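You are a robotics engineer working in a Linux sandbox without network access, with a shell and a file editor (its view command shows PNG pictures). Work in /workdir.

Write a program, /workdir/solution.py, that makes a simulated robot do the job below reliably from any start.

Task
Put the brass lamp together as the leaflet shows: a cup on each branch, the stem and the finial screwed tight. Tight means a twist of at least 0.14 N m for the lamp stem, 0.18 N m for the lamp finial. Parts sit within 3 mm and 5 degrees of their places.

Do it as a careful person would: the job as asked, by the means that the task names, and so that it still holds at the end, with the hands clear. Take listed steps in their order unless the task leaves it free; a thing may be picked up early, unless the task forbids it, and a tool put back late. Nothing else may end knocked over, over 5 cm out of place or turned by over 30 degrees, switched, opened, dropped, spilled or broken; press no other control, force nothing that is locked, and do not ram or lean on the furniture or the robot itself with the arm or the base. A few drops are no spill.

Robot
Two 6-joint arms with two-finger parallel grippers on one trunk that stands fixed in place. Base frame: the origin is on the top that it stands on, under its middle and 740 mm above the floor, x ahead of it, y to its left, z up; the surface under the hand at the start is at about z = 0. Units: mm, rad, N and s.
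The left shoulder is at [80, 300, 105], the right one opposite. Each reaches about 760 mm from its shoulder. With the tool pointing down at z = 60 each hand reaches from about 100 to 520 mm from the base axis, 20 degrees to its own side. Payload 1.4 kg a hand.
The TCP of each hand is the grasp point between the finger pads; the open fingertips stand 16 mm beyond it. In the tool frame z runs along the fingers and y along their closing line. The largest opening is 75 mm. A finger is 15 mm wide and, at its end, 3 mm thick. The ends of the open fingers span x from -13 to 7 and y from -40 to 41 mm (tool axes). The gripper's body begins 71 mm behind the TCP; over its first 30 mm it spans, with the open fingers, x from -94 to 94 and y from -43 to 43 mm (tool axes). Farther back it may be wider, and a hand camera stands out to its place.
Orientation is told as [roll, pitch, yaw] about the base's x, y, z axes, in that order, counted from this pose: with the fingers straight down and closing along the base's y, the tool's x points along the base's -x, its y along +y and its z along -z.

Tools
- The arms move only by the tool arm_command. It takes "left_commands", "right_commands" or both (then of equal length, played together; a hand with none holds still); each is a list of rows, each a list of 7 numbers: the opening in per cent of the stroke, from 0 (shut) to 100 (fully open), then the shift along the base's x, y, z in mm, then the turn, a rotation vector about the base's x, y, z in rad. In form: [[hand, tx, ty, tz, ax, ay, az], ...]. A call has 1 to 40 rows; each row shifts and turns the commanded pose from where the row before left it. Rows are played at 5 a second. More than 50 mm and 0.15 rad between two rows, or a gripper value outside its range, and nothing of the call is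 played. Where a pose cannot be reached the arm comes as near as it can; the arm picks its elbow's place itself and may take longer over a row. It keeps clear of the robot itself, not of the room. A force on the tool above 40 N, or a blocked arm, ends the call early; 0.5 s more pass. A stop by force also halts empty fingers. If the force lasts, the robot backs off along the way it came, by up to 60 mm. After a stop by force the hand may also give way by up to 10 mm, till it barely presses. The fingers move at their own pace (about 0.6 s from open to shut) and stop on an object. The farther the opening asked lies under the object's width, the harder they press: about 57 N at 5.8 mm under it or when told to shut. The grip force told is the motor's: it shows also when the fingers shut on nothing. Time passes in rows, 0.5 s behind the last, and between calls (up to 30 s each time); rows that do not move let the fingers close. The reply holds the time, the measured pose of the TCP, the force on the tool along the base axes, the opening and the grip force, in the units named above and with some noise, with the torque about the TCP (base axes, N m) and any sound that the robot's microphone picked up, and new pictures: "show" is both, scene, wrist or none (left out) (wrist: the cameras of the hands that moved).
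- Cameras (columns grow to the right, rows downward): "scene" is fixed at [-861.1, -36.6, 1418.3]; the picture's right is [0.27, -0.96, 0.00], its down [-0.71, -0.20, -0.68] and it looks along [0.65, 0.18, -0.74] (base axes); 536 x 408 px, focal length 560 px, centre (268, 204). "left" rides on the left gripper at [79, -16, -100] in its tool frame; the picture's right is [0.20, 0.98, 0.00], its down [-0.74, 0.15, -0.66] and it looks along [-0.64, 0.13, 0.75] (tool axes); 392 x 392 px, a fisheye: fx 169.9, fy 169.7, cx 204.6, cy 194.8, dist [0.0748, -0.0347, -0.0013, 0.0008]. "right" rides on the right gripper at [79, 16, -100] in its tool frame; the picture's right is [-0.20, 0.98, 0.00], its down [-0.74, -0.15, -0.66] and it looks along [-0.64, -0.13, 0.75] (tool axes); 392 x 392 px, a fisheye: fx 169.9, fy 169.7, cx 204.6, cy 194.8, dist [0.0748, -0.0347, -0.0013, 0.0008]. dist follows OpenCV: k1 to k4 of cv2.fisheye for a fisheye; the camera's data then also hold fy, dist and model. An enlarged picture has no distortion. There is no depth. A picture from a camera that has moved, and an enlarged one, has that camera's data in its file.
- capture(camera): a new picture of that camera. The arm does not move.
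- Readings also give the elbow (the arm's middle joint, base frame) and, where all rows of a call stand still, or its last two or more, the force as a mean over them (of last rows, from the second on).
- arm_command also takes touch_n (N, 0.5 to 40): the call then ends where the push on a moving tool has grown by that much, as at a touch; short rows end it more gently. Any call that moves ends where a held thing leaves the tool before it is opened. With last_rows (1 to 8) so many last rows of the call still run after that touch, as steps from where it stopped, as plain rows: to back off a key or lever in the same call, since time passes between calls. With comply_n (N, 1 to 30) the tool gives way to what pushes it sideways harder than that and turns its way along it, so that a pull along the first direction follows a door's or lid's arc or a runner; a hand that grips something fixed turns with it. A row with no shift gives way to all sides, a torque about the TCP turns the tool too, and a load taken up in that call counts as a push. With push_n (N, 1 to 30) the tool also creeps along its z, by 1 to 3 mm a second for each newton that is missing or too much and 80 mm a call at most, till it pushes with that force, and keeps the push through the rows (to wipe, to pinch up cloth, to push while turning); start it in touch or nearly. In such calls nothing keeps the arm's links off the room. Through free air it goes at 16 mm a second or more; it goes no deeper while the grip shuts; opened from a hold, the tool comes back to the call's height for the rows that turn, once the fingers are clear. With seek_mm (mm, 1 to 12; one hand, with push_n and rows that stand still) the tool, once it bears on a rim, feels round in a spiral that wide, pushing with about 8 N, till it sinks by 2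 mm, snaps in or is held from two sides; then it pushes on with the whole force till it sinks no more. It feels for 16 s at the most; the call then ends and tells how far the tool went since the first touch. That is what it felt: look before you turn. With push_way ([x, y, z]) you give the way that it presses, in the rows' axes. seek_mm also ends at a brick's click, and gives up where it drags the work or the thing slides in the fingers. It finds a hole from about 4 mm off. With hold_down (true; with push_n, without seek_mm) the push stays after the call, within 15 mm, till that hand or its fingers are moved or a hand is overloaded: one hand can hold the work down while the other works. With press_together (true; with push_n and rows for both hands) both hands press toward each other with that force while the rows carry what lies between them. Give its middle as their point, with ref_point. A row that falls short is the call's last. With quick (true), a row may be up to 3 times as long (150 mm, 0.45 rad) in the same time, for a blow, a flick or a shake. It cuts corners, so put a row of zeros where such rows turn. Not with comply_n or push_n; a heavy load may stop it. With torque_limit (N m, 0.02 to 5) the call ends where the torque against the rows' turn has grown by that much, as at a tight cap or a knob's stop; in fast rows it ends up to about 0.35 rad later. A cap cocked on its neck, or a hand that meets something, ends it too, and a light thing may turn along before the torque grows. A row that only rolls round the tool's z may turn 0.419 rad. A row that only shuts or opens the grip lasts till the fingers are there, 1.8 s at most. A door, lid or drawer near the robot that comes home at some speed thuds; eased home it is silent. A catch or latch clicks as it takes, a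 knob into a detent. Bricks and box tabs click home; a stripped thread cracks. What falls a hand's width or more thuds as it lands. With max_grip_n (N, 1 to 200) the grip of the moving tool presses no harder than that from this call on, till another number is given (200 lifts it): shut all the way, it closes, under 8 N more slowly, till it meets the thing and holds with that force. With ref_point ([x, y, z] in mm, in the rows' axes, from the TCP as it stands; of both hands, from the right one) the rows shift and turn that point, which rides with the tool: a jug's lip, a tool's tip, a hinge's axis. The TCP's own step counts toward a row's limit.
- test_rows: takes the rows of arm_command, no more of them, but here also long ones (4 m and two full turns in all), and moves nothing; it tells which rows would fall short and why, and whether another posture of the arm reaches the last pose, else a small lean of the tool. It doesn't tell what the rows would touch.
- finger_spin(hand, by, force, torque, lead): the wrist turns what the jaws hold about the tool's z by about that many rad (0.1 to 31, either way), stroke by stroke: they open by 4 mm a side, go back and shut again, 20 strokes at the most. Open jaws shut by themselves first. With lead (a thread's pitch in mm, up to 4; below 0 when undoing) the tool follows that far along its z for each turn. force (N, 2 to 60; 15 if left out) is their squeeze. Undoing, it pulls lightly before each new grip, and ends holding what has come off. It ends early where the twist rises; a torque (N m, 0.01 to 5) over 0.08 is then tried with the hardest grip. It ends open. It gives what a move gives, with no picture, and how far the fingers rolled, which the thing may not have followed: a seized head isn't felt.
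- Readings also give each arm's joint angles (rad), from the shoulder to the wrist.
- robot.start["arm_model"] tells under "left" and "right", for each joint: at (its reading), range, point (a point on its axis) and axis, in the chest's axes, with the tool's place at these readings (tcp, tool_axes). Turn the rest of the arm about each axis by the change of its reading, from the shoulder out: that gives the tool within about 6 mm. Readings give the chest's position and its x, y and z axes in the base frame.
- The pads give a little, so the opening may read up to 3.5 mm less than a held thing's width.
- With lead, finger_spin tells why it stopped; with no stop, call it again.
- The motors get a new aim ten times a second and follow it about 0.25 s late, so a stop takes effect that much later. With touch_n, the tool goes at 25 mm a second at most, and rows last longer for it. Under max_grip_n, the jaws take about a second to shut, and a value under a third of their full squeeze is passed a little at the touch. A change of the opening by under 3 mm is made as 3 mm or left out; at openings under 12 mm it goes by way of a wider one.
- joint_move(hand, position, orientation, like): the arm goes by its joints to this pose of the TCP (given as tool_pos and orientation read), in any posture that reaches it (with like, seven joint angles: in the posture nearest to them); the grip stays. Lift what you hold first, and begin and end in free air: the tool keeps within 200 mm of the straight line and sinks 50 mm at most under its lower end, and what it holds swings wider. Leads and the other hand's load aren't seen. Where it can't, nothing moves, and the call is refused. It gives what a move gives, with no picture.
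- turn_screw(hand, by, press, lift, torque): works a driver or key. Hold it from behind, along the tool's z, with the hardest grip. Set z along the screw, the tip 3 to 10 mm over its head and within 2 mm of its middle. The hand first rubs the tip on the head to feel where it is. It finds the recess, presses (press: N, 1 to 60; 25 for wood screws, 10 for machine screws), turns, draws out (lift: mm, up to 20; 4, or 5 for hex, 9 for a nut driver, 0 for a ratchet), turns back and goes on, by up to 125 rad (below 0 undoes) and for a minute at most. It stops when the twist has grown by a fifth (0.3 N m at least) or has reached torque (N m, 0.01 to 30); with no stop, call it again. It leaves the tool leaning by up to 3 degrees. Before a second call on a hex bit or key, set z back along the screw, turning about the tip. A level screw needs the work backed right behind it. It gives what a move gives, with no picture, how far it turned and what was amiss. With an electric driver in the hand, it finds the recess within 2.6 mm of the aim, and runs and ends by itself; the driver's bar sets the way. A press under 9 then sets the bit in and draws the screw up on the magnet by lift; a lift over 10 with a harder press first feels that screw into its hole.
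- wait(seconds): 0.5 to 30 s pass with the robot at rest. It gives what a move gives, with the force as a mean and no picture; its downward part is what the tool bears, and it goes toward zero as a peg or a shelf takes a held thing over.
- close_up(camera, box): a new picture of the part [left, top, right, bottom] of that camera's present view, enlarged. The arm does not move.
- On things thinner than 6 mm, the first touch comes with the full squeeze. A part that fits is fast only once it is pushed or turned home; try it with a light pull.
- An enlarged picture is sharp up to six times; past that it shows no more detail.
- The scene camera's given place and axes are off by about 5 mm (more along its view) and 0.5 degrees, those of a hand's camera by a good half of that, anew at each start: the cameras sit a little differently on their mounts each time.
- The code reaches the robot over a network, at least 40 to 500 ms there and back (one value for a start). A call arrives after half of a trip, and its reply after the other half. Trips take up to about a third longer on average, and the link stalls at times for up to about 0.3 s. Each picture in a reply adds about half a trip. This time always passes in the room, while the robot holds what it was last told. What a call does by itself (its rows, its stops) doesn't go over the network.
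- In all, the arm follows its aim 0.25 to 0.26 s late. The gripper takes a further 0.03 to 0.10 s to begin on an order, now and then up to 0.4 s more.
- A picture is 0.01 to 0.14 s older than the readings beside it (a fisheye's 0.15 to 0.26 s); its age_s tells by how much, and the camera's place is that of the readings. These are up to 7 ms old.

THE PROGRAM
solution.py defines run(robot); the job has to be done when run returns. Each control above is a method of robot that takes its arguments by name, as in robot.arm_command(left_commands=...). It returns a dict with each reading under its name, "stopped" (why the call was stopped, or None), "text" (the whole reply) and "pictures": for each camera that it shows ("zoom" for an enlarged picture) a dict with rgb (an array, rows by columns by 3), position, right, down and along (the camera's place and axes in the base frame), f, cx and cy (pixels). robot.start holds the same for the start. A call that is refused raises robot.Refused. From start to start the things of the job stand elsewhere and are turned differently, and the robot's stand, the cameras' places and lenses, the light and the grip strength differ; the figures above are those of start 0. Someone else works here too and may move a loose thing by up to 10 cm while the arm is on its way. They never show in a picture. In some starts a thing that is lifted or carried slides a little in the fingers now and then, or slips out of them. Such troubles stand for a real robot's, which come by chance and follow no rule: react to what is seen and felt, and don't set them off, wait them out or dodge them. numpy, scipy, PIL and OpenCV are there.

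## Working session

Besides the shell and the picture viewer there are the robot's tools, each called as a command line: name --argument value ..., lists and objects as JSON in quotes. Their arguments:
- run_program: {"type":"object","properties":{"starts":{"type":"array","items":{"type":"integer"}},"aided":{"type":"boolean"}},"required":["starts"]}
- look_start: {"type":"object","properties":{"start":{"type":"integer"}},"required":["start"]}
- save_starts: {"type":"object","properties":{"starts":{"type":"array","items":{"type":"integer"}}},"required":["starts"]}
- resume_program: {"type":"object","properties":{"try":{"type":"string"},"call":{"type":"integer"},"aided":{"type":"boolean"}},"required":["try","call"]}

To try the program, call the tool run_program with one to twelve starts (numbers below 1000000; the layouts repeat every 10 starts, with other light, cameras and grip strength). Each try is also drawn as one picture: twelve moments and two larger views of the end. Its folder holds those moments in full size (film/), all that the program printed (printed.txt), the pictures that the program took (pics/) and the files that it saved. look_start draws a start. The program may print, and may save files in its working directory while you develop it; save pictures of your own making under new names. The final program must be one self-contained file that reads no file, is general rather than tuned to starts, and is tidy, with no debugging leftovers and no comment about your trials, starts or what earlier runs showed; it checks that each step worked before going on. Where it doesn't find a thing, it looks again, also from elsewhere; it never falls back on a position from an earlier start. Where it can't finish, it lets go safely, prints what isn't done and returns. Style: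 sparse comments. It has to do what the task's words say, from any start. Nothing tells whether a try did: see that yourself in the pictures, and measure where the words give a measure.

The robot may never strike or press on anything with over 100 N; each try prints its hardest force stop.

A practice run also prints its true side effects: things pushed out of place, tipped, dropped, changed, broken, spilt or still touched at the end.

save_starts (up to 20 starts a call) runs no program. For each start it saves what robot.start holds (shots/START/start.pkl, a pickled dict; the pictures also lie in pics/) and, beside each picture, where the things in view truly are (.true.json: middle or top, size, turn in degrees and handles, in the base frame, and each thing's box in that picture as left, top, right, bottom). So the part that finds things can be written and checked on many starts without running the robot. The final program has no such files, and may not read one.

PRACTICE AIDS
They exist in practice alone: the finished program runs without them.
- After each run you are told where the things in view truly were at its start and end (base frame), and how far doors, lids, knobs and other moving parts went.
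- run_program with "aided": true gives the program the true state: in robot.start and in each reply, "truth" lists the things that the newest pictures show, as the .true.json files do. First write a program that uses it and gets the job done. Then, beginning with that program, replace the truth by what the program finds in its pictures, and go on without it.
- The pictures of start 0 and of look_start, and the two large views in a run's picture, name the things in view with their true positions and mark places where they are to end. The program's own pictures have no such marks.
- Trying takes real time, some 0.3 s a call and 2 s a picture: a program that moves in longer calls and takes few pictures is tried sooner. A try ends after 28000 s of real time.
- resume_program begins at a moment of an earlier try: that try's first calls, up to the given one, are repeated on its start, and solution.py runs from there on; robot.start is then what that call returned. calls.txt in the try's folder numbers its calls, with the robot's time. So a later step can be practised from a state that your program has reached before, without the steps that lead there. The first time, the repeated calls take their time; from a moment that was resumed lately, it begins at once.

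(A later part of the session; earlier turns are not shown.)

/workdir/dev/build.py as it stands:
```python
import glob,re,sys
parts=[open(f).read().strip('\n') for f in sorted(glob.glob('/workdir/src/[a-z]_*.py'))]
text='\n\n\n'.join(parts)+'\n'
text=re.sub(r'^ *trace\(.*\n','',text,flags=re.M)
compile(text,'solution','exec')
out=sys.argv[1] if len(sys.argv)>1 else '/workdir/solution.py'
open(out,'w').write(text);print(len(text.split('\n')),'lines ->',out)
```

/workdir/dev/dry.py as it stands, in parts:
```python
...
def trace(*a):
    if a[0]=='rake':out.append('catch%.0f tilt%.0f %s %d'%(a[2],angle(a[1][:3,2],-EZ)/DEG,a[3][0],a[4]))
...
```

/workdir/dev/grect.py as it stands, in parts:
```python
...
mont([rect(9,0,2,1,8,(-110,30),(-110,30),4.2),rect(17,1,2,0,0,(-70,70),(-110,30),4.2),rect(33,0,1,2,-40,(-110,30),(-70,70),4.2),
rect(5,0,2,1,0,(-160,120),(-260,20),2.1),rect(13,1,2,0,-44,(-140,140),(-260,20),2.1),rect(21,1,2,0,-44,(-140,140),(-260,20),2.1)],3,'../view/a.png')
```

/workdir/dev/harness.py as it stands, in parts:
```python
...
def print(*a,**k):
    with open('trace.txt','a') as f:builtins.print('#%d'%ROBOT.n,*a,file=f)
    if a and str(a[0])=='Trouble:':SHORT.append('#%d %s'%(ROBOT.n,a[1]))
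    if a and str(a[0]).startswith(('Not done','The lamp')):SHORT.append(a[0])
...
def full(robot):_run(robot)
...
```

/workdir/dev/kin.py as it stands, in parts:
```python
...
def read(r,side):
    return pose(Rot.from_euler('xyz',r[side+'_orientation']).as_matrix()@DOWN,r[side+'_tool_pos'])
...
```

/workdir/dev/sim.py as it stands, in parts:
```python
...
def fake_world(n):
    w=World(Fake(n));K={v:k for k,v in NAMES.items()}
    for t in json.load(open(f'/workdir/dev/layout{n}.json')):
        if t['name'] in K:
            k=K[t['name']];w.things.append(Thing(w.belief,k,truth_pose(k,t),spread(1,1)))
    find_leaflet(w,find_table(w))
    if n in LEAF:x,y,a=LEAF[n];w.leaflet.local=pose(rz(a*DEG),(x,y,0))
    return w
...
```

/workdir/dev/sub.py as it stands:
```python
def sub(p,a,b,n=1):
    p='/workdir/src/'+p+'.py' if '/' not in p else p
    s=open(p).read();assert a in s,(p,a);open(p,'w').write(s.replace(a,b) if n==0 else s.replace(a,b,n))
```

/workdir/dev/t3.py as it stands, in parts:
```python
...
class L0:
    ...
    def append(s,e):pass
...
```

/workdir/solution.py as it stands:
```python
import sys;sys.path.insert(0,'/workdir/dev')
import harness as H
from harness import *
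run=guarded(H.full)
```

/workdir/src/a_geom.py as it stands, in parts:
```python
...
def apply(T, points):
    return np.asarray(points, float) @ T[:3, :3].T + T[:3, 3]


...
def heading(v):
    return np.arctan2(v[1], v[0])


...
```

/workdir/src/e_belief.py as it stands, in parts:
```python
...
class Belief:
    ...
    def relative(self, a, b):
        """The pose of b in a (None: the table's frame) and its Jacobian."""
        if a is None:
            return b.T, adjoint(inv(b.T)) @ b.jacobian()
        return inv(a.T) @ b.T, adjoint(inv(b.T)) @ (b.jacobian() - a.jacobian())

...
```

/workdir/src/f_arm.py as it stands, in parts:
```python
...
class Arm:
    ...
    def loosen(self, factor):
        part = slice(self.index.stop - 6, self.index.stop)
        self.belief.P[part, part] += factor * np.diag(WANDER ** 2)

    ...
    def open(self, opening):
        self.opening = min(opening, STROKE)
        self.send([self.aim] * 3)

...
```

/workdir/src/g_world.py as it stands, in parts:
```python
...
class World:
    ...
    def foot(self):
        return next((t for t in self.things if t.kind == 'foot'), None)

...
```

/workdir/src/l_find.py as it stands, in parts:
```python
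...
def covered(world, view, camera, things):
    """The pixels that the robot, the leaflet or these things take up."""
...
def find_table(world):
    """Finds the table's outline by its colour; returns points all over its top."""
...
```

```bash
cd /workdir/runs; for s in 137 134 131; do grep -E " twist .*finial" 042_start$s/trace.txt | cut -c1-120 | tail -16; echo; done; sed -n 509,526p 042_start133/trace.txt | cut -c1-170
```

```text
#1003 twist 24 0.16 [-1.03 -2.72  1.62] 0.008 finial foot -135.0 stem -175.0 nial 39.0
#1005 twist 28 0.22 [-2.7  -2.16  3.2 ] 0.006 finial foot -135.0 stem -176.0 nial 37.0
#1007 twist 31 0.23 [ 0.68 -3.    0.73] 0.007 finial foot -135.0 stem -176.0 nial 35.0
#1009 twist 35 0.22 [ 0.87 -3.53  1.29] 0.006 finial foot -135.0 stem -176.0 nial 34.0
#1011 twist 38 0.2 [ 2.62 -2.87 -1.  ] 0.004 finial foot -135.0 stem -176.0 nial 34.0
#1013 twist 42 0.24 [ 2.73 -3.64  0.1 ] 0.003 finial foot -135.0 stem -176.0 nial 33.0
#1015 twist 45 0.24 [ 0.39 -2.5  -1.59] 0.002 finial foot -135.0 stem -176.0 nial 32.0
#1017 twist 49 0.2 [-0.35 -2.18 -0.13] 0.003 finial foot -135.0 stem -176.0 nial 31.0
#1019 twist 52 0.22 [-2.59 -0.51 -1.39] 0.005 finial foot -135.0 stem -176.0 nial 30.0
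#1021 twist 56 0.14 [-2.94  0.02 -1.55] 0.005 finial foot -135.0 stem -176.0 nial 30.0
#1023 twist 59 0.07 [-1.07 -0.29 -0.25] 0.002 finial foot -135.0 stem -176.0 nial 30.0
#1025 twist 63 -0.01 [-0.47 -0.43 -1.8 ] 0.001 finial foot -135.0 stem -176.0 nial 30.0
#1027 twist 66 0.22 [-1.87 -1.94 -3.25] 0.005 finial foot -135.0 stem -176.0 nial 30.0
#1029 twist 70 0.17 [ 0.51 -3.83 -1.73] 0.002 finial foot -135.0 stem -176.0 nial 30.0
#1031 twist 73 0.23 [-0.39 -3.58 -1.96] 0.003 finial foot -135.0 stem -176.0 nial 30.0
#1033 twist 77 0.26 [-1.03 -4.5  -3.23] 0.001 finial foot -135.0 stem -176.0 nial 29.0

#1044 twist 92 0.12 [-2.62 -3.53  0.38] 0.009 finial foot -135.0 stem -164.0 nial 79.0
#1046 twist 96 0.11 [-0.84 -2.61 -0.36] 0.003 finial foot -135.0 stem -164.0 nial 77.0
#1048 twist 99 0.14 [-2.32 -3.06 -0.29] 0.007 finial foot -135.0 stem -164.0 nial 74.0
#1057 twist 4 0.17 [ 2.32 -2.95  1.97] 0.006 finial foot -135.0 stem -165.0 nial 71.0
#1059 twist 7 0.22 [ 2.63 -3.82  2.74] 0.005 finial foot -135.0 stem -165.0 nial 68.0
#1061 twist 10 0.26 [ 2.42 -4.04  1.61] 0.005 finial foot -135.0 stem -165.0 nial 65.0
#1063 twist 14 0.22 [ 1.27 -1.53  1.25] 0.003 finial foot -135.0 stem -165.0 nial 64.0
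#1065 twist 18 0.24 [ 1.05 -2.49  2.45] 0.006 finial foot -135.0 stem -165.0 nial 64.0
#1067 twist 21 0.15 [ 0.94 -1.93  2.42] 0.006 finial foot -135.0 stem -165.0 nial 63.0
#1069 twist 24 0.23 [ 0.31 -2.67  3.99] 0.01 finial foot -135.0 stem -165.0 nial 63.0
#1071 twist 28 0.14 [ 0.49 -2.17  3.47] 0.009 finial foot -135.0 stem -165.0 nial 63.0
#1073 twist 31 0.04 [ 1.4  -1.13  2.1 ] 0.003 finial foot -135.0 stem -165.0 nial 63.0
#1075 twist 35 0.04 [ 1.34 -1.75  2.7 ] 0.003 finial foot -135.0 stem -165.0 nial 63.0
#1077 twist 38 0.24 [ 1.22 -2.99  0.9 ] 0.006 finial foot -135.0 stem -165.0 nial 63.0
#1079 twist 42 0.37 [ 1.95 -3.09  2.03] 0.005 finial foot -135.0 stem -165.0 nial 62.0
#1081 twist 43 0.39 [ 1.96 -3.2   2.45] 0.005 finial foot -135.0 stem -165.0 nial 61.0

#1398 twist 14 0.12 [ 1.45 -3.09  1.66] 0.006 finial foot 35.0 stem 77.0 nial 66.0
#1400 twist 18 0.14 [ 0.57 -3.34  2.16] 0.006 finial foot 35.0 stem 77.0 nial 63.0
#1402 twist 21 0.22 [ 1.65 -3.91  3.19] 0.008 finial foot 35.0 stem 77.0 nial 60.0
#1404 twist 24 0.19 [ 1.51 -2.8   1.05] 0.006 finial foot 35.0 stem 77.0 nial 58.0
#1406 twist 28 0.23 [ 2.1  -2.85  1.62] 0.005 finial foot 35.0 stem 77.0 nial 55.0
#1408 twist 31 0.24 [ 2.33 -4.04  1.52] 0.003 finial foot 35.0 stem 77.0 nial 55.0
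#1410 twist 35 0.29 [ 1.93 -1.89 -0.06] 0.001 finial foot 35.0 stem 77.0 nial 54.0
#1412 twist 38 0.24 [ 4.36 -2.74  0.16] 0.003 finial foot 35.0 stem 77.0 nial 54.0
#1414 twist 42 0.17 [ 3.26 -2.69  0.76] 0.002 finial foot 35.0 stem 77.0 nial 54.0
#1416 twist 45 0.14 [ 1.64 -2.08  1.84] 0.003 finial foot 35.0 stem 77.0 nial 53.0
#1418 twist 49 0.17 [-0.15 -2.44  3.04] 0.007 finial foot 35.0 stem 77.0 nial 53.0
#1420 twist 52 0.21 [-0.97 -1.43  0.72] 0.007 finial foot 35.0 stem 77.0 nial 53.0
#1422 twist 56 0.02 [ 0.48 -0.73  1.87] 0.001 finial foot 35.0 stem 77.0 nial 53.0
#1424 twist 59 0.19 [ 3.31 -2.95  1.44] 0.001 finial foot 35.0 stem 77.0 nial 53.0
#1426 twist 63 0.26 [-1.44 -2.03  0.04] 0.008 finial foot 35.0 stem 77.0 nial 53.0
#1428 twist 66 0.34 [-0.28 -3.12  2.28] 0.007 finial foot 35.0 stem 77.0 nial 52.0

#658 carry left stem [332. 137.  14.] to [433. 211. 109.] True 19.8 29.0
#661  [330] left sees stem q0.69 n270 s3.3  [ 0.3  0.9 -1.8] [-0.1  0.3  0. ]
#663  [331] left sees stem q0.74 n268 s3.9  [ 0.3  1.  -0.2] [-0.3  0.   0. ]
#663  [332] left sees stem q0.74 n268 s1.4  [ 0.4  1.1 -0.2] [-0.2  0.   0.1]
#665  [333] left sees stem q0.75 n251 s1.2  [ 0.1  0.1 -0.4] [-0.  0. -0.]
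#668 gripped 29.0 27.5 55.7
#670  [334] left sees stem q0.74 n245 s1.0  [ 0.  -0.1 -1.3] [-0.1  0.3  0. ]
#670 in hand [-0.01 -0.08 -1.23 -0.12  0.34  0.  ] 27.5 [ 0.   0.4 -4.6]
#673  [335] left sees stem q0.77 n236 s0.8  [0.9 0.2 0.1] [ 0.1 -0.6 -0. ]
#674  [336] left sees foot q0.64 n479 s2.2  [ 1.3  1.  -0.8] [ 0.3 -0.   0.2]
#675  [337] scene sees foot q0.62 n450 s1.4  [-1.6  1.8  2.7] [ 0.  -0.   0.2]
#677 Trouble: something is in the way
#680 --- checkpoint 680 t=867 cpu=87
#680 truth: branch [-5.  3. -0.] t1.00 cup [-5.  3.  0.] t1.05 cup [-4.  3.  1.] t1.04 cup [-5.  3.  1.] t1.10 branch [-3.  4. -0.] t0.66 cup [-4.  4. -0.] t1.08 finial [
#680 scores [[18.0]]
#680 carry left stem [429. 213. 211.] to [433. 211. 109.] True 17.8 27.5
#683  [338] left sees stem q0.74 n244 s0.5  [-0.5 -0.  -0.2] [-0.   0.5  0. ]
#684  [339] left sees foot q0.64 n394 s1.0  [ 0.2 -0.4 -0.1] [ 0.1  0.1 -0.1]
```

```bash
cd /workdir; cp -r src dev/src_bak8; python dev/build.py; python -m pyflakes solution.py 2>&1 | head; grep -n "trace\|truth\|open(" solution.py | head -20; python - <<'EOF'
import ast,sys
src=open('/workdir/solution.py').read();tree=ast.parse(src)
# unused locals / unused top-level names
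top={}
for n in tree.body:
    if isinstance(n,(ast.FunctionDef,ast.ClassDef)):top[n.name]=n.lineno
    elif isinstance(n,ast.Assign):
        for t in n.targets:
            for x in ast.walk(t):
                if isinstance(x,ast.Name):top[x.id]=n.lineno
    elif isinstance(n,(ast.Import,ast.ImportFrom)):
        for a in n.names:top[a.asname or a.name]=n.lineno
loads={x.id for x in ast.walk(tree) if isinstance(x,ast.Name) and isinstance(x.ctx,ast.Load)}
attrs={x.attr for x in ast.walk(tree) if isinstance(x,ast.Attribute) and isinstance(x.ctx,ast.Load)}
print('unused top',[k for k in top if k not in loads])
for f in ast.walk(tree):
    if isinstance(f,ast.FunctionDef):
        st={x.id for x in ast.walk(f) if isinstance(x,ast.Name) and isinstance(x.ctx,ast.Store)}|{a.arg for a in f.args.args}
        ld={x.id for x in ast.walk(f) if isinstance(x,ast.Name) and isinstance(x.ctx,ast.Load)}
        u=st-ld-{'_','self'}
        if u:print(f.name,f.lineno,u)
    if isinstance(f,ast.ClassDef):
        for m in f.body:
            if isinstance(m,ast.FunctionDef) and m.name not in attrs and not m.name.startswith('__'):print('unused method',f.name,m.name)
sets={x.attr for x in ast.walk(tree) if isinstance(x,ast.Attribute) and isinstance(x.ctx,ast.Store)}
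print('attrs set never read',sets-attrs)
print(max(len(l) for l in src.split('\n')))
EOF
```

```text
2632 lines -> /workdir/solution.py
python3.13: No module named pyflakes
547:        if not .33 < best.quality < .63 or np.trace(best.info @ doubt) < 2 * best.count:
929:    def open(self, opening):
1606:        arm.open(max(stop.opening(g, leg.i), arm.width + 6))
1698:    arm.open(arm.width + PLAY - 2)
1797:        arm.open(opening)
2539:            arm.open(arm.width + PLAY)
unused top []
unused method Frame attach
unexplained 2225 {'count', 'robot'}
best 1520 {'g', 'least'}
attrs set never read {'squeeze'}
146
```

```bash
cd /workdir/src; cat c_vision.py d_body.py e_belief.py
```

```text
# ---------------------------------------------------------------- pictures

class View:
    """A picture with its camera; T is the camera's pose as told."""

    def __init__(self, picture):
        self.rgb = np.ascontiguousarray(picture['rgb'])
        self.h, self.w = self.rgb.shape[:2]
        self.f, self.centre = picture['f'], np.array([picture['cx'], picture['cy']])
        self.dist = picture.get('dist') if picture.get('model') == 'fisheye' else None
        u, _, v = np.linalg.svd(np.array([picture[k] for k in ('right', 'down', 'along')]).T)
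        self.T = pose(u @ v, picture['position'])
        self._tensor, self._maps = None, {}

    def bend(self, t):
        return t * np.polyval([*self.dist[::-1], 1], t * t)

    def project(self, P):
        """Pixel indices of points given in the camera's frame."""
        if self.dist is None:
            xy = P[..., :2] / np.maximum(P[..., 2:], 1.)
        else:
            xy = unit(P[..., :2]) * self.bend(np.arctan2(norm(P[..., :2]), P[..., 2]))[..., None]
        return self.f * xy + self.centre - .5

    def rays(self, pixels):
        xy = (np.asarray(pixels, float) + .5 - self.centre) / self.f
        if self.dist is None:
            return unit(np.concatenate([xy, np.ones_like(xy[..., :1])], -1))
        grid = np.linspace(0, 1.4, 141)
        t = np.interp(norm(xy), self.bend(grid), grid)[..., None]
        return np.concatenate([unit(xy) * np.sin(t), np.cos(t)], -1)

    def inside(self, u, border=3):
        return (u > border).all(-1) & (u < [self.w - 1 - border, self.h - 1 - border]).all(-1)

    def box_for(self, P, border):
        """The box whose enlargement shows the points P (camera frame)."""
        size = np.array([self.w, self.h])
        if self.dist is None:
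            u = np.clip(self.project(P) + .5, 0, size)
            half = np.clip((np.ptp(u, axis=0) / size).max() * (.5 + border), 1 / 14, .5) * size
            middle = np.clip((u.min(0) + u.max(0)) / 2, half, size - half)
            return np.r_[middle - half, middle + half]
        xy = np.clip(P[:, :2] / np.maximum(P[:, 2:], 1.), -1.5, 1.5)
        middle = (xy.min(0) + xy.max(0)) / 2
        wanted = np.r_[middle, max(np.ptp(xy, axis=0).max() * (.5 + border), .17)]
        shape = np.array([(-1, -.3), (1, -.3), (-1, .3), (1, .3)])

        def miss(box):
            rays = self.rays(box[:2] + box[2] * shape - .5)
            corners = rays[:, :2] / rays[:, 2:]
            return np.r_[(corners.min(0) + corners.max(0)) / 2, np.ptp(corners, axis=0).max() / 2] - wanted

        box = least_squares(miss, np.r_[self.project(np.r_[middle, 1.]), 20.], bounds=([0, 0, 10], [*size, 190])).x
        return np.clip(box[:2] + box[2] * shape[[0, 3]], 0, size).ravel()

    def tensor(self):
        """Colour gradient tensor, relative to the local brightness."""
        if self._tensor is None:
            image = cv2.GaussianBlur(self.rgb.astype(np.float32), (0, 0), .8)
            level = cv2.GaussianBlur(image.mean(2), (0, 0), 8) + 40
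            gx, gy = (cv2.Scharr(image, -1, *d) / (32 * level[..., None]) for d in ((1, 0), (0, 1)))
            self._tensor = np.dstack([(gx * gx).sum(2), (gx * gy).sum(2), (gy * gy).sum(2)])
        return self._tensor

    def edge_maps(self, scale):
        """Edge strength in eight directions, on a grid coarser by scale."""
        if scale not in self._maps:
            xx, xy, yy = self.tensor().transpose(2, 0, 1)
            size = np.sqrt(xx + yy)
            sharp = np.maximum(size - .7 * cv2.GaussianBlur(size, (0, 0), 2.5) - .01, 0)
            strength, direction = sharp / (sharp + .03), np.arctan2(2 * xy, xx - yy)
            maps = []
            for k in range(8):
                m = strength * np.maximum(np.cos(direction - k * np.pi / 4), 0) ** 2
                m = cv2.dilate(m.astype(np.float32), np.ones((scale | 1, scale | 1), np.uint8))
                m = cv2.GaussianBlur(m, (0, 0), .6 * scale)[::scale, ::scale]
                maps.append(m - .5 * cv2.blur(m, (9, 9)))
            self._maps[scale] = np.array(maps)
        return self._maps[scale]

    def peaks(self, u, n, reach):
        """Offsets and strengths of the edges met along the normals n from the pixels u."""
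        steps = np.arange(-reach - 1, reach + 2, dtype=np.float32)
        t = n[:, ::-1] * [-1, 1]
        tensor = 0
        for side in (-1.5, 0, 1.5):
            at = ((u + side * t)[:, None] + steps[:, None] * n[:, None]).astype(np.float32)
            tensor = tensor + cv2.remap(self.tensor(), at, None, cv2.INTER_LINEAR) / 3
        c2, s2 = (n[:, :1] ** 2 - n[:, 1:] ** 2), 2 * n[:, :1] * n[:, 1:]
        g = np.sqrt(np.maximum((tensor[..., 0] - tensor[..., 2]) * c2 + 2 * tensor[..., 1] * s2, 0))
        a, b, c = g[:, :-2], g[:, 1:-1], g[:, 2:]
        curve = np.maximum(2 * b - a - c, 1e-9)
        offsets = steps[1:-1] + np.clip((c - a) / (2 * curve), -.5, .5)
        size = np.maximum(np.minimum(b, 5 * curve) - .015, 0)
        strength = np.where((b >= a) & (b > c), size / (size + .05), 0)
        best = np.argsort(-strength, 1)[:, :5]
        return np.take_along_axis(offsets, best, 1), np.take_along_axis(strength, best, 1)


def visible_edges(view, shape, T, others=()):
    """The edges of a shape at pose T (camera frame) that neither it nor the others hide."""
    eye = inv(T)[:3, 3]
    p, m, out, use, contour = shape.candidates(eye)
    P = apply(T, p)
    index = np.flatnonzero(use & (P[:, 2] > 15) & view.inside(view.project(P)))
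    probe = p[index] + .25 * out[index] + .4 * unit(eye - p[index])
    seen = ~shape.hides(eye, probe)
    for other, S in others:
        back = inv(S)
        seen[seen] = ~other.hides(back[:3, 3], apply(back @ T, probe[seen]))
    index = index[seen]
    return p[index], m[index], contour[index], index


def linearise(view, T, p, m):
    """Pixels, image normals and the pixel shift along them for a twist of the shape."""
    P, M = apply(T, p), m @ T[:3, :3].T
    gain = view.f / (P[:, 2] * norm(M[:, :2]))
    return view.project(P), unit(M[:, :2]), np.c_[m, np.cross(p, m)] * gain[:, None]


def slide(view, u, n, reach, scale):
    """Edge score for each shift of the pixels u within reach, and the grid's half width."""
    maps = view.edge_maps(scale)
    r = int(np.ceil(reach / scale))
    padded = np.pad(maps, ((0, 0), (r, r + 1), (r, r + 1)))
    channel = np.round(np.arctan2(n[:, 1], n[:, 0]) / (np.pi / 8)).astype(int) % 8
    score = np.zeros((2 * r + 1, 2 * r + 1), np.float32)
    for k, (x, y) in zip(channel, np.round(u / scale).astype(int)):
        score += padded[k, y:y + 2 * r + 1, x:x + 2 * r + 1]
    return score / max(len(u), 1), r


class Fit:
    """A shape's pose in the camera's frame, the information on its twist, and the share of edges found."""

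    def __init__(self, T, info=np.zeros((6, 6)), quality=0., count=0):
        self.T, self.info, self.quality, self.count = T, info, quality, count


def refine(view, shape, T, prior, cov, others=(), widths=(3., 2., 1.3, .9, .7)):
    stiffness = np.linalg.inv(cov)
    for width in widths:
        p, m, contour, _ = visible_edges(view, shape, T, others)
        if len(p) < 12:
            return Fit(T)
        u, n, J = linearise(view, T, p, m)
        offsets, strength = view.peaks(u, n, int(3 * width + 2))
        share = np.where(contour, 1., .6)
        away, d = untwist(inv(prior) @ T), np.zeros(6)
        for _ in range(6):
            w = strength * np.exp(-.5 * ((offsets - (J @ d)[:, None]) / width) ** 2)
            total = w.sum(1)
            weight = share * total / (total + .25) / (3 * width ** 2)
            info = J.T @ (J * weight[:, None])
            pull = J.T @ (weight * (w * offsets).sum(1) / (total + 1e-9))
            d = np.linalg.solve(info + stiffness, pull - stiffness @ away)
        T = T @ twist(d)
    found = w.max(1) / (w.max(1) + .15)
    return Fit(T, info, (share * found).sum() / share.sum(), len(p))


def fit(view, shape, prior, cov, others=(), tries=3, fan=True):
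    """Fits a shape near its prior pose (camera frame): a search over turns and shifts, then all six freedoms."""
    p, m, _, _ = visible_edges(view, shape, prior, others)
    if len(p) < 12:
        return Fit(prior)
    u, n, J = linearise(view, prior, p, m)
    centre = p.mean(0)
    P = apply(prior, centre)
    lever = prior[:3, :3] @ np.c_[np.eye(3), -skew(centre)]
    G = view.f / P[2] * np.c_[np.eye(2), -P[:2] / P[2]] @ lever
    S = G @ cov @ G.T
    gain = cov @ G.T @ np.linalg.inv(S)
    rest = cov - gain @ G @ cov
    blur = np.sqrt(((J @ rest) * J).sum(1).mean())
    if fan and blur > 7:
        size, axes = np.linalg.eigh(rest)
        root = axes * np.sqrt(np.maximum(size, 0))
        widest = root @ np.linalg.svd(J @ root, full_matrices=False)[2][0]
        fits = [fit(view, shape, prior @ twist(k * widest), cov - .85 * np.outer(widest, widest), others, 2, False)
                for k in (0, -.7, .7, -1.5, 1.5)]
        return max(fits, key=lambda f: f.quality * f.count ** .2)
    reach = min(3 * np.sqrt(np.linalg.eigvalsh(S).max()), 150) + 2
    scale = int(np.clip(max(blur, reach / 30), 1, 4))
    pick = slice(None, None, 1 + len(u) // 500)
    score, r = slide(view, u[pick], n[pick], reach, scale)
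    grid = np.dstack(np.meshgrid(*[np.arange(-r, r + 1) * scale] * 2))
    score = score * np.exp(-.02 * ((grid @ np.linalg.inv(S + 4 * np.eye(2))) * grid).sum(2))
    tops = (score >= cv2.dilate(score, np.ones((5, 5), np.uint8))) & (score >= .7 * score.max())
    starts = grid[tops][np.argsort(-score[tops])[:tries]]
    first = float(np.clip(blur, 1.5, 6))
    widths = [w for w in (6., 4., 2.8, 2.) if w < first * 1.3] + [1.4, 1., .7]
    fits = [refine(view, shape, prior @ twist(gain @ s), prior, cov, others, widths) for s in starts]
    return max(fits, key=lambda f: f.quality, default=Fit(prior))


def improve(view, shape, best, prior, cov, others):
    """Starts a middling fit anew from poses close by, as it may have caught on a neighbouring edge."""
    rng = np.random.default_rng(0)
    for _ in range(10):
        doubt = np.linalg.inv(best.info / (6 * best.count + 1) + np.linalg.inv(cov))
        if not .33 < best.quality < .63 or np.trace(best.info @ doubt) < 2 * best.count:
            break
        start = best.T @ twist(np.linalg.cholesky(doubt) @ rng.normal(size=6))
        found = refine(view, shape, start, prior, cov, others, (4., 2.8, 2., 1.4, 1., .7))
        if found.quality > max(best.quality + .025, .53) and found.count > .85 * best.count:
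            best = found
    return best
# ---------------------------------------------------------------- the robot's build

SIDES = {'left': 1, 'right': -1}
DOWN = np.diag([-1., 1., -1.])
LOW = np.array([-2.583, -1.536, .53, -1.536, .33, -2.059])
HIGH = np.array([2.583, 2.059, 3.054, 1.536, 2.81, 2.059])
AXES = (2, 1, 1, 1, 0, 2)
ZEROS = np.array([0, 0, 1, 1, 1, 0]) * np.pi / 2
LINKS = np.array([(0, 0, 0), (20, 0, 0), (0, 0, 264), (245, 0, 60), (0, 0, -74), (0, 0, 0)])
TOOL = pose(DOWN, (-44, 0, -166.3))
STROKE = 75.


def chain(base, q):
    """The frames of the six links and the tool, for any array of joint angles."""
    q = np.asarray(q, float) - ZEROS
    c, s, T, frames = np.cos(q), np.sin(q), base, []
    for k, axis in enumerate(AXES):
        step = np.zeros(q.shape[:-1] + (4, 4))
        i, j = (axis + 1) % 3, (axis + 2) % 3
        step[..., axis, axis] = step[..., 3, 3] = 1
        step[..., i, i] = step[..., j, j] = c[..., k]
        step[..., j, i], step[..., i, j], step[..., :3, 3] = s[..., k], -s[..., k], LINKS[k]
        frames.append(T := T @ step)
    return np.stack(frames + [T @ TOOL], -3)


def joint_axes(frames):
    return np.stack([frames[..., k, :3, axis] for k, axis in enumerate(AXES)], -2)


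def joint_steps(frames):
    """The turns of the joints that shift the tool by a millimetre along x, y and z."""
    axes = joint_axes(frames)
    J = np.concatenate([np.cross(axes, frames[..., 6:, :3, 3] - frames[..., :6, :3, 3]) / 1000, axes], -1)
    return np.linalg.solve(J @ np.swapaxes(J, -1, -2) + .015 ** 2 * np.eye(6), J[..., :3]) / 1000


def solve(base, T):
    """Joint angles for any array of tool poses; nan where out of reach."""
    W = inv(base) @ T @ inv(TOOL)
    x, y, z = np.moveaxis(W[..., :3, 3], -1, 0)
    turn = np.arctan2(y, x)
    c, s = np.cos(turn)[..., None], np.sin(turn)[..., None]
    ahead, aside = c * W[..., 0, :3] + s * W[..., 1, :3], c * W[..., 1, :3] - s * W[..., 0, :3]
    pitch = np.arctan2(ahead[..., 2], W[..., 2, 2])
    u, v = np.hypot(x, y) - 20 + 74 * np.sin(pitch), z + 74 * np.cos(pitch)
    forearm = np.hypot(245, 60)
    k = (u * u + v * v - 264 ** 2 - forearm ** 2) / (2 * 264 * forearm)
    bend = np.arccos(np.where(np.abs(k) < 1, k, np.nan))
    q1 = np.arctan2(u, v) - np.arctan2(forearm * np.sin(bend), 264 + forearm * k)
    q2 = bend + np.arctan2(60, 245)
    return np.stack([turn, q1, q2, pitch + np.pi - q1 - q2, np.arccos(np.clip(aside[..., 2], -1, 1)),
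                     np.arctan2(aside[..., 0], aside[..., 1])], -1)


def leeway(q):
    """How far the joints are from their stops."""
    return np.nan_to_num(np.minimum(q - LOW, HIGH - q).min(-1), nan=-9)


def beads(a, b, radius, gap=None):
    """A row of balls (x, y, z, radius) from a to b."""
    n = int(np.ceil(norm(np.subtract(b, a)) / (gap or radius))) + 1
    return np.c_[np.linspace(a, b, n), np.full(n, radius)]


def finger_balls():
    rows = []
    for z in (14.5, 12, 9, 5.5, 1.5, -3, -8, -14, -21, -29, -38, -50):
        r = np.interp(z, (-52, -10, 16), (10.5, 3.3, 1.5))
        back = np.interp(z, (-50, -40, -28, -10, 4), (-92, -53, -37, -20, -7.3))
        y = .04 * (16 - z) + r
        rows.append(beads((7.3 - r, y, z), (min(back + r, 7.3 - r), y, z), r, 1.5 * r + .5))
    return np.vstack(rows)


FINGER = finger_balls()
PALM = np.vstack([beads((-84, y, -71), (-2, y, -71), 12, 14) for y in (-30, -15, 0, 15, 30)]
                 + [beads((-44, 0, -100), (-44, 0, -165), 32, 22), beads((-80, -10, -92), (-80, 10, -92), 16)])
LIMBS = {0: beads((0, 0, -90), (12, 0, 0), 45, 30),
         1: np.vstack([beads((0, 0, 50), (0, 0, 220), 35, 28), beads((0, -14, 264), (0, 14, 264), 44)]),
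         2: np.vstack([beads((20, 0, 55), (190, 0, 60), 34, 28), beads((245, -10, 60), (245, 10, 60), 38)]),
         3: np.vstack([beads((50, 0, -74), (66, 0, -74), 37), beads((20, 0, -25), (50, 0, -45), 30)])}
PLINTH = beads((0, -77, -68), (0, 77, -68), 40, 20)
MAST = np.vstack([beads((0, 0, 10), (-5, 0, 50), 56), beads((-5, 0, 85), (-155, 0, 560), 30, 24), beads((-155, 0, 560), (-155, 0, 720), 40)])


def hand_balls(opening, eye):
    """The fingers, the palm and the camera on its stalk, in the tool's frame."""
    finger = FINGER + [0, opening / 2, 0, 0]
    stalk = np.array([-10, 0, -114, 8]) + np.arange(9)[:, None] / 8 * np.r_[eye + [16, 0, 107], 0]
    stalk[-1, 3] = 17
    return np.vstack([finger, finger * [1, -1, 1, 1], PALM, stalk])


def moved(T, balls):
    """Balls carried by any array of poses."""
    centres = balls[:, :3] @ np.swapaxes(T[..., :3, :3], -1, -2) + T[..., None, :3, 3]
    return np.concatenate([centres, np.broadcast_to(balls[:, 3:], centres.shape[:-1] + (1,))], -1)


class Balls:
    """Balls as something that blocks the view."""

    def __init__(self, balls):
        self.balls = balls

    def hides(self, eye, points):
        c, d = self.balls[:, :3] - eye, points - eye
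        length = norm(d)[:, None]
        along = np.clip(unit(d) @ c.T, 0, length)
        miss = (c * c).sum(1) - 2 * along * (unit(d) @ c.T) + along ** 2
        return ((miss < self.balls[:, 3] ** 2) & (along < length) & (norm(c) > self.balls[:, 3] + 12)).any(1)
# ---------------------------------------------------------------- what is believed about poses

class Belief:
    """One Kalman filter over the poses of things, of the cameras and the arms' errors."""

    def __init__(self):
        self.P, self.members = np.zeros((0, 0)), []

    def add(self, member, cov):
        n = len(self.P)
        self.members.append(member)
        self.P = np.pad(self.P, (0, len(cov)))
        self.P[n:, n:] = cov
        return slice(n, len(self.P))

    def save(self):
        return self.P.copy(), [getattr(member, member.ESTIMATE).copy() for member in self.members]

    def restore(self, saved):
        self.P = saved[0].copy()
        for member, value in zip(self.members, saved[1]):
            setattr(member, member.ESTIMATE, value.copy())

    def relative(self, a, b):
        """The pose of b in a (None: the table's frame) and its Jacobian."""
        if a is None:
            return b.T, adjoint(inv(b.T)) @ b.jacobian()
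        return inv(a.T) @ b.T, adjoint(inv(b.T)) @ (b.jacobian() - a.jacobian())

    def expect(self, a, b):
        T, H = self.relative(a, b)
        return T, H @ self.P @ H.T

    def absorb(self, a, b, best, info, noise):
        """Takes in a fit whose most likely pose, under the expectation widened by noise, is best."""
        total = np.zeros(len(self.P))
        for _ in range(3):
            T, H = self.relative(a, b)
            S = H @ self.P @ H.T + noise
            K = self.P @ H.T @ np.linalg.inv(S)
            step = K @ (untwist(inv(T) @ best) + H @ total) - total
            total += step
            for member in self.members:
                member.nudge(step[member.index])
        self.P -= K @ (S - np.linalg.inv(np.linalg.inv(S) + info)) @ K.T
        self.P = (self.P + self.P.T) / 2

    def measure(self, a, b, seen, info):
        noise = spread(.02, .02)
        T, S = self.expect(a, b)
        d = np.linalg.solve(np.linalg.inv(S + noise) + info, info @ untwist(inv(T) @ seen))
        self.absorb(a, b, T @ twist(d), info, noise)


class Frame:
    """An uncertain pose, fixed to a parent frame or to the table."""

    ESTIMATE = 'local'

    def __init__(self, belief, parent, local, cov):
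        self.belief, self.parent, self.local = belief, parent, local
        self.index = belief.add(self, cov)

    @property
    def T(self):
        return self.parent.T @ self.local if self.parent else self.local

    def nudge(self, d):
        self.local = self.local @ twist(d)

    def jacobian(self):
        J = self.parent.jacobian() if self.parent else np.zeros((6, len(self.belief.P)))
        J[:, self.index] += adjoint(self.T)
        return J

    def loosen(self, cov):
        self.belief.P[self.index, self.index] += cov

    def reset(self, parent, local, cov):
        self.parent, self.local = parent, local
        self.belief.P[self.index] = self.belief.P[:, self.index] = 0
        self.loosen(cov)

    def attach(self, parent, cov):
        """Stays where it is, but rides on parent from now on."""
        self.local, H = self.belief.relative(parent, self)
        self.parent, P = parent, self.belief.P
        P[self.index] = H @ P
        P[:, self.index] = P @ H.T
        self.loosen(cov)
```

```bash
cd /workdir/dev; PYTHONPATH=. python - <<'EOF'
from sub import sub
sub('e_belief', '''

    def attach(self, parent, cov):
        """Stays where it is, but rides on parent from now on."""
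        self.local, H = self.belief.relative(parent, self)
        self.parent, P = parent, self.belief.P
        P[self.index] = H @ P
        P[:, self.index] = P @ H.T
        self.loosen(cov)''', '')
sub('f_arm', "self.width, self.squeeze = reading['grip_width'], reading['gripper_force']", "self.width = reading['grip_width']")
sub('f_arm', "trace('gripped', width, self.width, self.squeeze)", "trace('gripped', width, self.width)")
sub('l_find', "known, robot = covered(world, view, camera, [t for t in world.things if t.kind != 'rack'])", "known = covered(world, view, camera, [t for t in world.things if t.kind != 'rack'])[0]")
sub('l_find', "        count, labels, stats, centres = cv2", "        _, labels, stats, centres = cv2")
sub('m_main', "except (Trouble, world.robot.Refused) as trouble:", "except (Trouble, world.robot.Refused, np.linalg.LinAlgError) as trouble:")
EOF
grep -n "attach\|squeeze" *.py ../src/*.py | head; cat dry.py sim.py; python - <<'EOF'
import json
for n in range(10):
    L=json.load(open('/workdir/dev/layout%d.json'%n))
    if n==0:print(L if isinstance(L,dict) else L[:3])
EOF
```

```text
built_1.py:726:    def attach(self, parent, cov):
built_1.py:828:        self.width, self.squeeze = reading['grip_width'], reading['gripper_force']
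exp.py:68:        T0=s.T@G;settle(a,T0,.6,2);a.grip(0,rest=3);t.attach(a,spread(.3,.5));a.held=t;f0=a.force,a.torque
exp.py:70:        T1=a.T.copy();a.grip(width+14,rest=2);a.held=None;t.attach(s.host,spread(.8,1))
exec(open("lib.py").read());exec(open("sim.py").read().split("if __name__")[0].replace("from lib import *",""))
import sys
def search(w,k):pass
def review(w):pass
def prepare(w,a):a.calibrated=True
def carry(w,t,leg,seat=None):
    T=leg.second.tools[leg.g,leg.j]@inv(leg.first.grasps.G[leg.g]);leg.arm.calibrated=True
    out.append('%s%s%s%s:%.0f'%('' if leg.arm.side=='left' else 'R',t.kind[:3],'' if seat else '(%d,%d>%d,%d,%d,z%d)'%(*t.middle[:2],*T[:2,3],angle(T[:3,2],EZ)/DEG,apply(T,t.shape.hull)[:,2].min()),'' if abs(leg.first.grasps.width[leg.g]-PINCHES[t.kind][0][2])<.1 else '[%d]'%leg.first.grasps.width[leg.g],leg.score))
    t.moves+=1
    if seat:t.reset(seat.host,seat.local,spread(1,1));t.seat=seat;seat.part=t
    else:
        if all(abs(T[2,2]-r[2,2])>.02 for r in RESTS[t.kind]):T=pose(rz(heading(T[:3,2])),T[:3,3]*[1,1,0])@RESTS[t.kind][2 if t.kind=='cup' else 0]
        t.reset(None,T,spread(1,1))
class Raked(Trouble):pass
def travel(w,a,q):
    t=w.rk;out.append('RAKE');t.reset(None,shift(*(-25*unit((t.middle-a.base.T[:3,3])*[1,1,0])))@t.T,spread(1,1));raise Raked('')
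_rake=rake
def rake(w,t):w.rk=t;_rake(w,t)
def make_room(*a):pass
def screw(w,a,t,tool,width,arc):out.append('%s arc%d w%d'%(a.side[0],arc/DEG,width))
def trace(*a):
    if a[0]=='rake':out.append('catch%.0f tilt%.0f %s %d'%(a[2],angle(a[1][:3,2],-EZ)/DEG,a[3][0],a[4]))
def recover(w):pass
Fake.Refused=KeyError
def dry_world(n):
    w=fake_world(n);w.edges=np.array([[1,0,-900],[-1,0,-100],[0,1,-750],[0,-1,-500.]]);w.edges=np.vstack([w.edges,np.r_[-w.planes[0][:2],-w.planes[0][3]+200]])
    w.arms['left'].calibrated=True
    for a in w.arms.values():a.errors[12:15]=[BX,0,0];a.errors[3]=BX/240
    return w
BX=0
if __name__=='__main__':
  for n in sys.argv[1:]:
    if n[0]=='b':BX=float(n[1:]);continue
    w=dry_world(int(n[0]));out=[];t0=time.time()
    if 'u' in n:
        for k in('cup','dish'):
            t=loose(w,k)[0];t.reset(None,shift(*t.middle*[1,1,0])@RESTS[k][1],spread(1,1))
    keep_at(w,clear_round_foot,20);out.append('|%.0fs'%(time.time()-t0));keep_at(w,next_step,50)
    print(n,lacking(w),'%.0fs'%(time.time()-t0),*out,flush=True)
from lib import *
import json
class Fake:
    def __init__(s,n):s.start=pickle.load(open(f'/workdir/shots/{n}/start.pkl','rb'))
LEAF={1:(463,60,-44),4:(582,33,-40.5),6:(535,81,-1),8:(478.5,88,-47),9:(496,31,-46.6)}
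def fake_world(n):
    w=World(Fake(n));K={v:k for k,v in NAMES.items()}
    for t in json.load(open(f'/workdir/dev/layout{n}.json')):
        if t['name'] in K:
            k=K[t['name']];w.things.append(Thing(w.belief,k,truth_pose(k,t),spread(1,1)))
    find_leaflet(w,find_table(w))
    if n in LEAF:x,y,a=LEAF[n];w.leaflet.local=pose(rz(a*DEG),(x,y,0))
    return w
if __name__=='__main__':
    for k,v in RESTS.items():print(k,[(round(angle(T[:3,2],EZ)/DEG,1),T[:3,3].round(1)) for T in v],k in GRASPS and len(GRASPS[k].G))
    for n in range(10):
        w=fake_world(n);out=[];t0=time.time()
        for t in w.things:
            if t.kind=='foot':continue
            sc=[]
            for a in w.arms.values():
                S=Stop(Space(w,a,[t,w.other(a)]),GRASPS[t.kind],t.T,25,True);m=S.grasps.merit;top=-99
                for g in np.argsort(-m-S.hope.max(1)):
                    if m[g]+S.hope[g].max()+7<top:break
                    v,s=S.best(g)
                    if s is not None:top=max(top,v+m[g])
                sc.append(top)
            if max(sc)<8 or sc[0]<0:out.append('%s(%d,%d|%d yaw%d) %.0f/%.0f'%(t.kind,*t.middle[:2],norm(t.middle[:2]-[60,300]),wrap(heading(t.T[:3,0 if t.kind=='branch' else 2])-heading(t.middle[:2]-[60,300]))/DEG,*sc))
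        print(n,len(w.things),'%.1fs'%(time.time()-t0),*out)
[{'name': 'lamp foot', 'centre': [308.0, 136.0, 60.0], 'size': [132.0, 132.0, 119.0], 'yaw': -49.0, 'tilt': 0, 'foot_top_z': [0.0, 119.0]}, {'name': 'lamp branch', 'centre': [548.0, 587.0, 21.0], 'size': [94.0, 22.0, 52.0], 'yaw': 178.0, 'tilt': 8, 'foot_top_z': [-11.0, 53.0]}, {'name': 'oil cup', 'centre': [133.0, 213.0, 16.0], 'size': [45.0, 45.0, 32.0], 'yaw': 168.0, 'tilt': 0, 'foot_top_z': [0.0, 32.0]}]
```

```bash
cd /workdir/dev; export OMP_NUM_THREADS=1; python - <<'EOF'
exec(open('dry.py').read().split("if __name__=='__main__':\n  for n")[0])
import cv2
tiles=[]
for n in range(10):
    w=fake_world(n)
    a=heading(w.wall.T[:3,0]); R=rz(-a)
    img=np.full((330,440,3),255,np.uint8)
    def px(p):
        q=p@R.T;return np.c_[220-q[...,1].ravel()*.27,260-q[...,0].ravel()*.27].astype(int)
    tab=find_table(w);u=px(np.c_[tab,0*tab[:,0]]);u=u[(u>=0).all(1)&(u<[440,330]).all(1)];img[u[:,1],u[:,0]]=200
    col=dict(foot=(0,0,0),branch=(0,0,255),cup=(0,160,0),stem=(255,0,0),finial=(255,0,255),rack=(120,170,200),can=(0,200,200))
    for t in sorted(w.things,key=lambda t:t.kind!='rack'):
        u=px(apply(t.T,SURFACE[t.kind]));img[u[:,1].clip(0,329),u[:,0].clip(0,439)]=col.get(t.kind,(200,120,0))
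    u=px(apply(w.leaflet.T,LEAFLET_POINTS));img[u[:,1].clip(0,329),u[:,0].clip(0,439)]=120
    for s in(1,-1):cv2.circle(img,tuple(px(np.array([[60,300.*s,0]]))[0].tolist()),12,(0,0,0),1)
    cv2.circle(img,tuple(px(np.array([[60,300.,0]]))[0].tolist()),int(.27*700),(180,180,180),1)
    cv2.putText(img,str(n),(5,20),0,.7,(0,0,0));tiles.append(img)
    print(n,round(a/DEG),(R@w.foot.T[:3,3]).round(),(R@w.leaflet.T[:3,3]).round(),round(w.wall.T[:3,3]@w.wall.T[:3,0]),[(t.kind,(R@t.T[:3,3]).round().tolist(),round((heading(t.T[:3,0])-a)/DEG)) for t in w.things if t.kind in('rack','can')],len(w.things))
tiles+=[tiles[0]*0]*2
cv2.imwrite('../view/a.png',np.vstack([np.hstack(tiles[k:k+3]) for k in range(0,12,3)]))
EOF
```

```text
0 -45 [123. 314.   0.] [323. 343.   0.] 548 [] 16
1 -44 [146. 416.   0.] [291. 365.   0.] 513 [] 16
2 -45 [166. 385.   0.] [399. 408.   0.] 622 [] 16
3 -45 [160. 457.   0.] [369. 416.   0.] 596 [] 16
4 -44 [190. 395.   0.] [399. 425.   0.] 609 [] 16
5 -45 [136. 404.   0.] [404. 404.   0.] 628 [] 16
6 0 [330.  50.   0.] [535.  81.   0.] 747 [] 16
7 -46 [126. 351.   0.] [332. 403.   0.] 554 [] 16
8 -48 [ 70. 400.   0.] [255. 414.   0.] 479 [] 16
9 -46 [102. 408.   0.] [322. 379.   0.] 540 [] 16
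```

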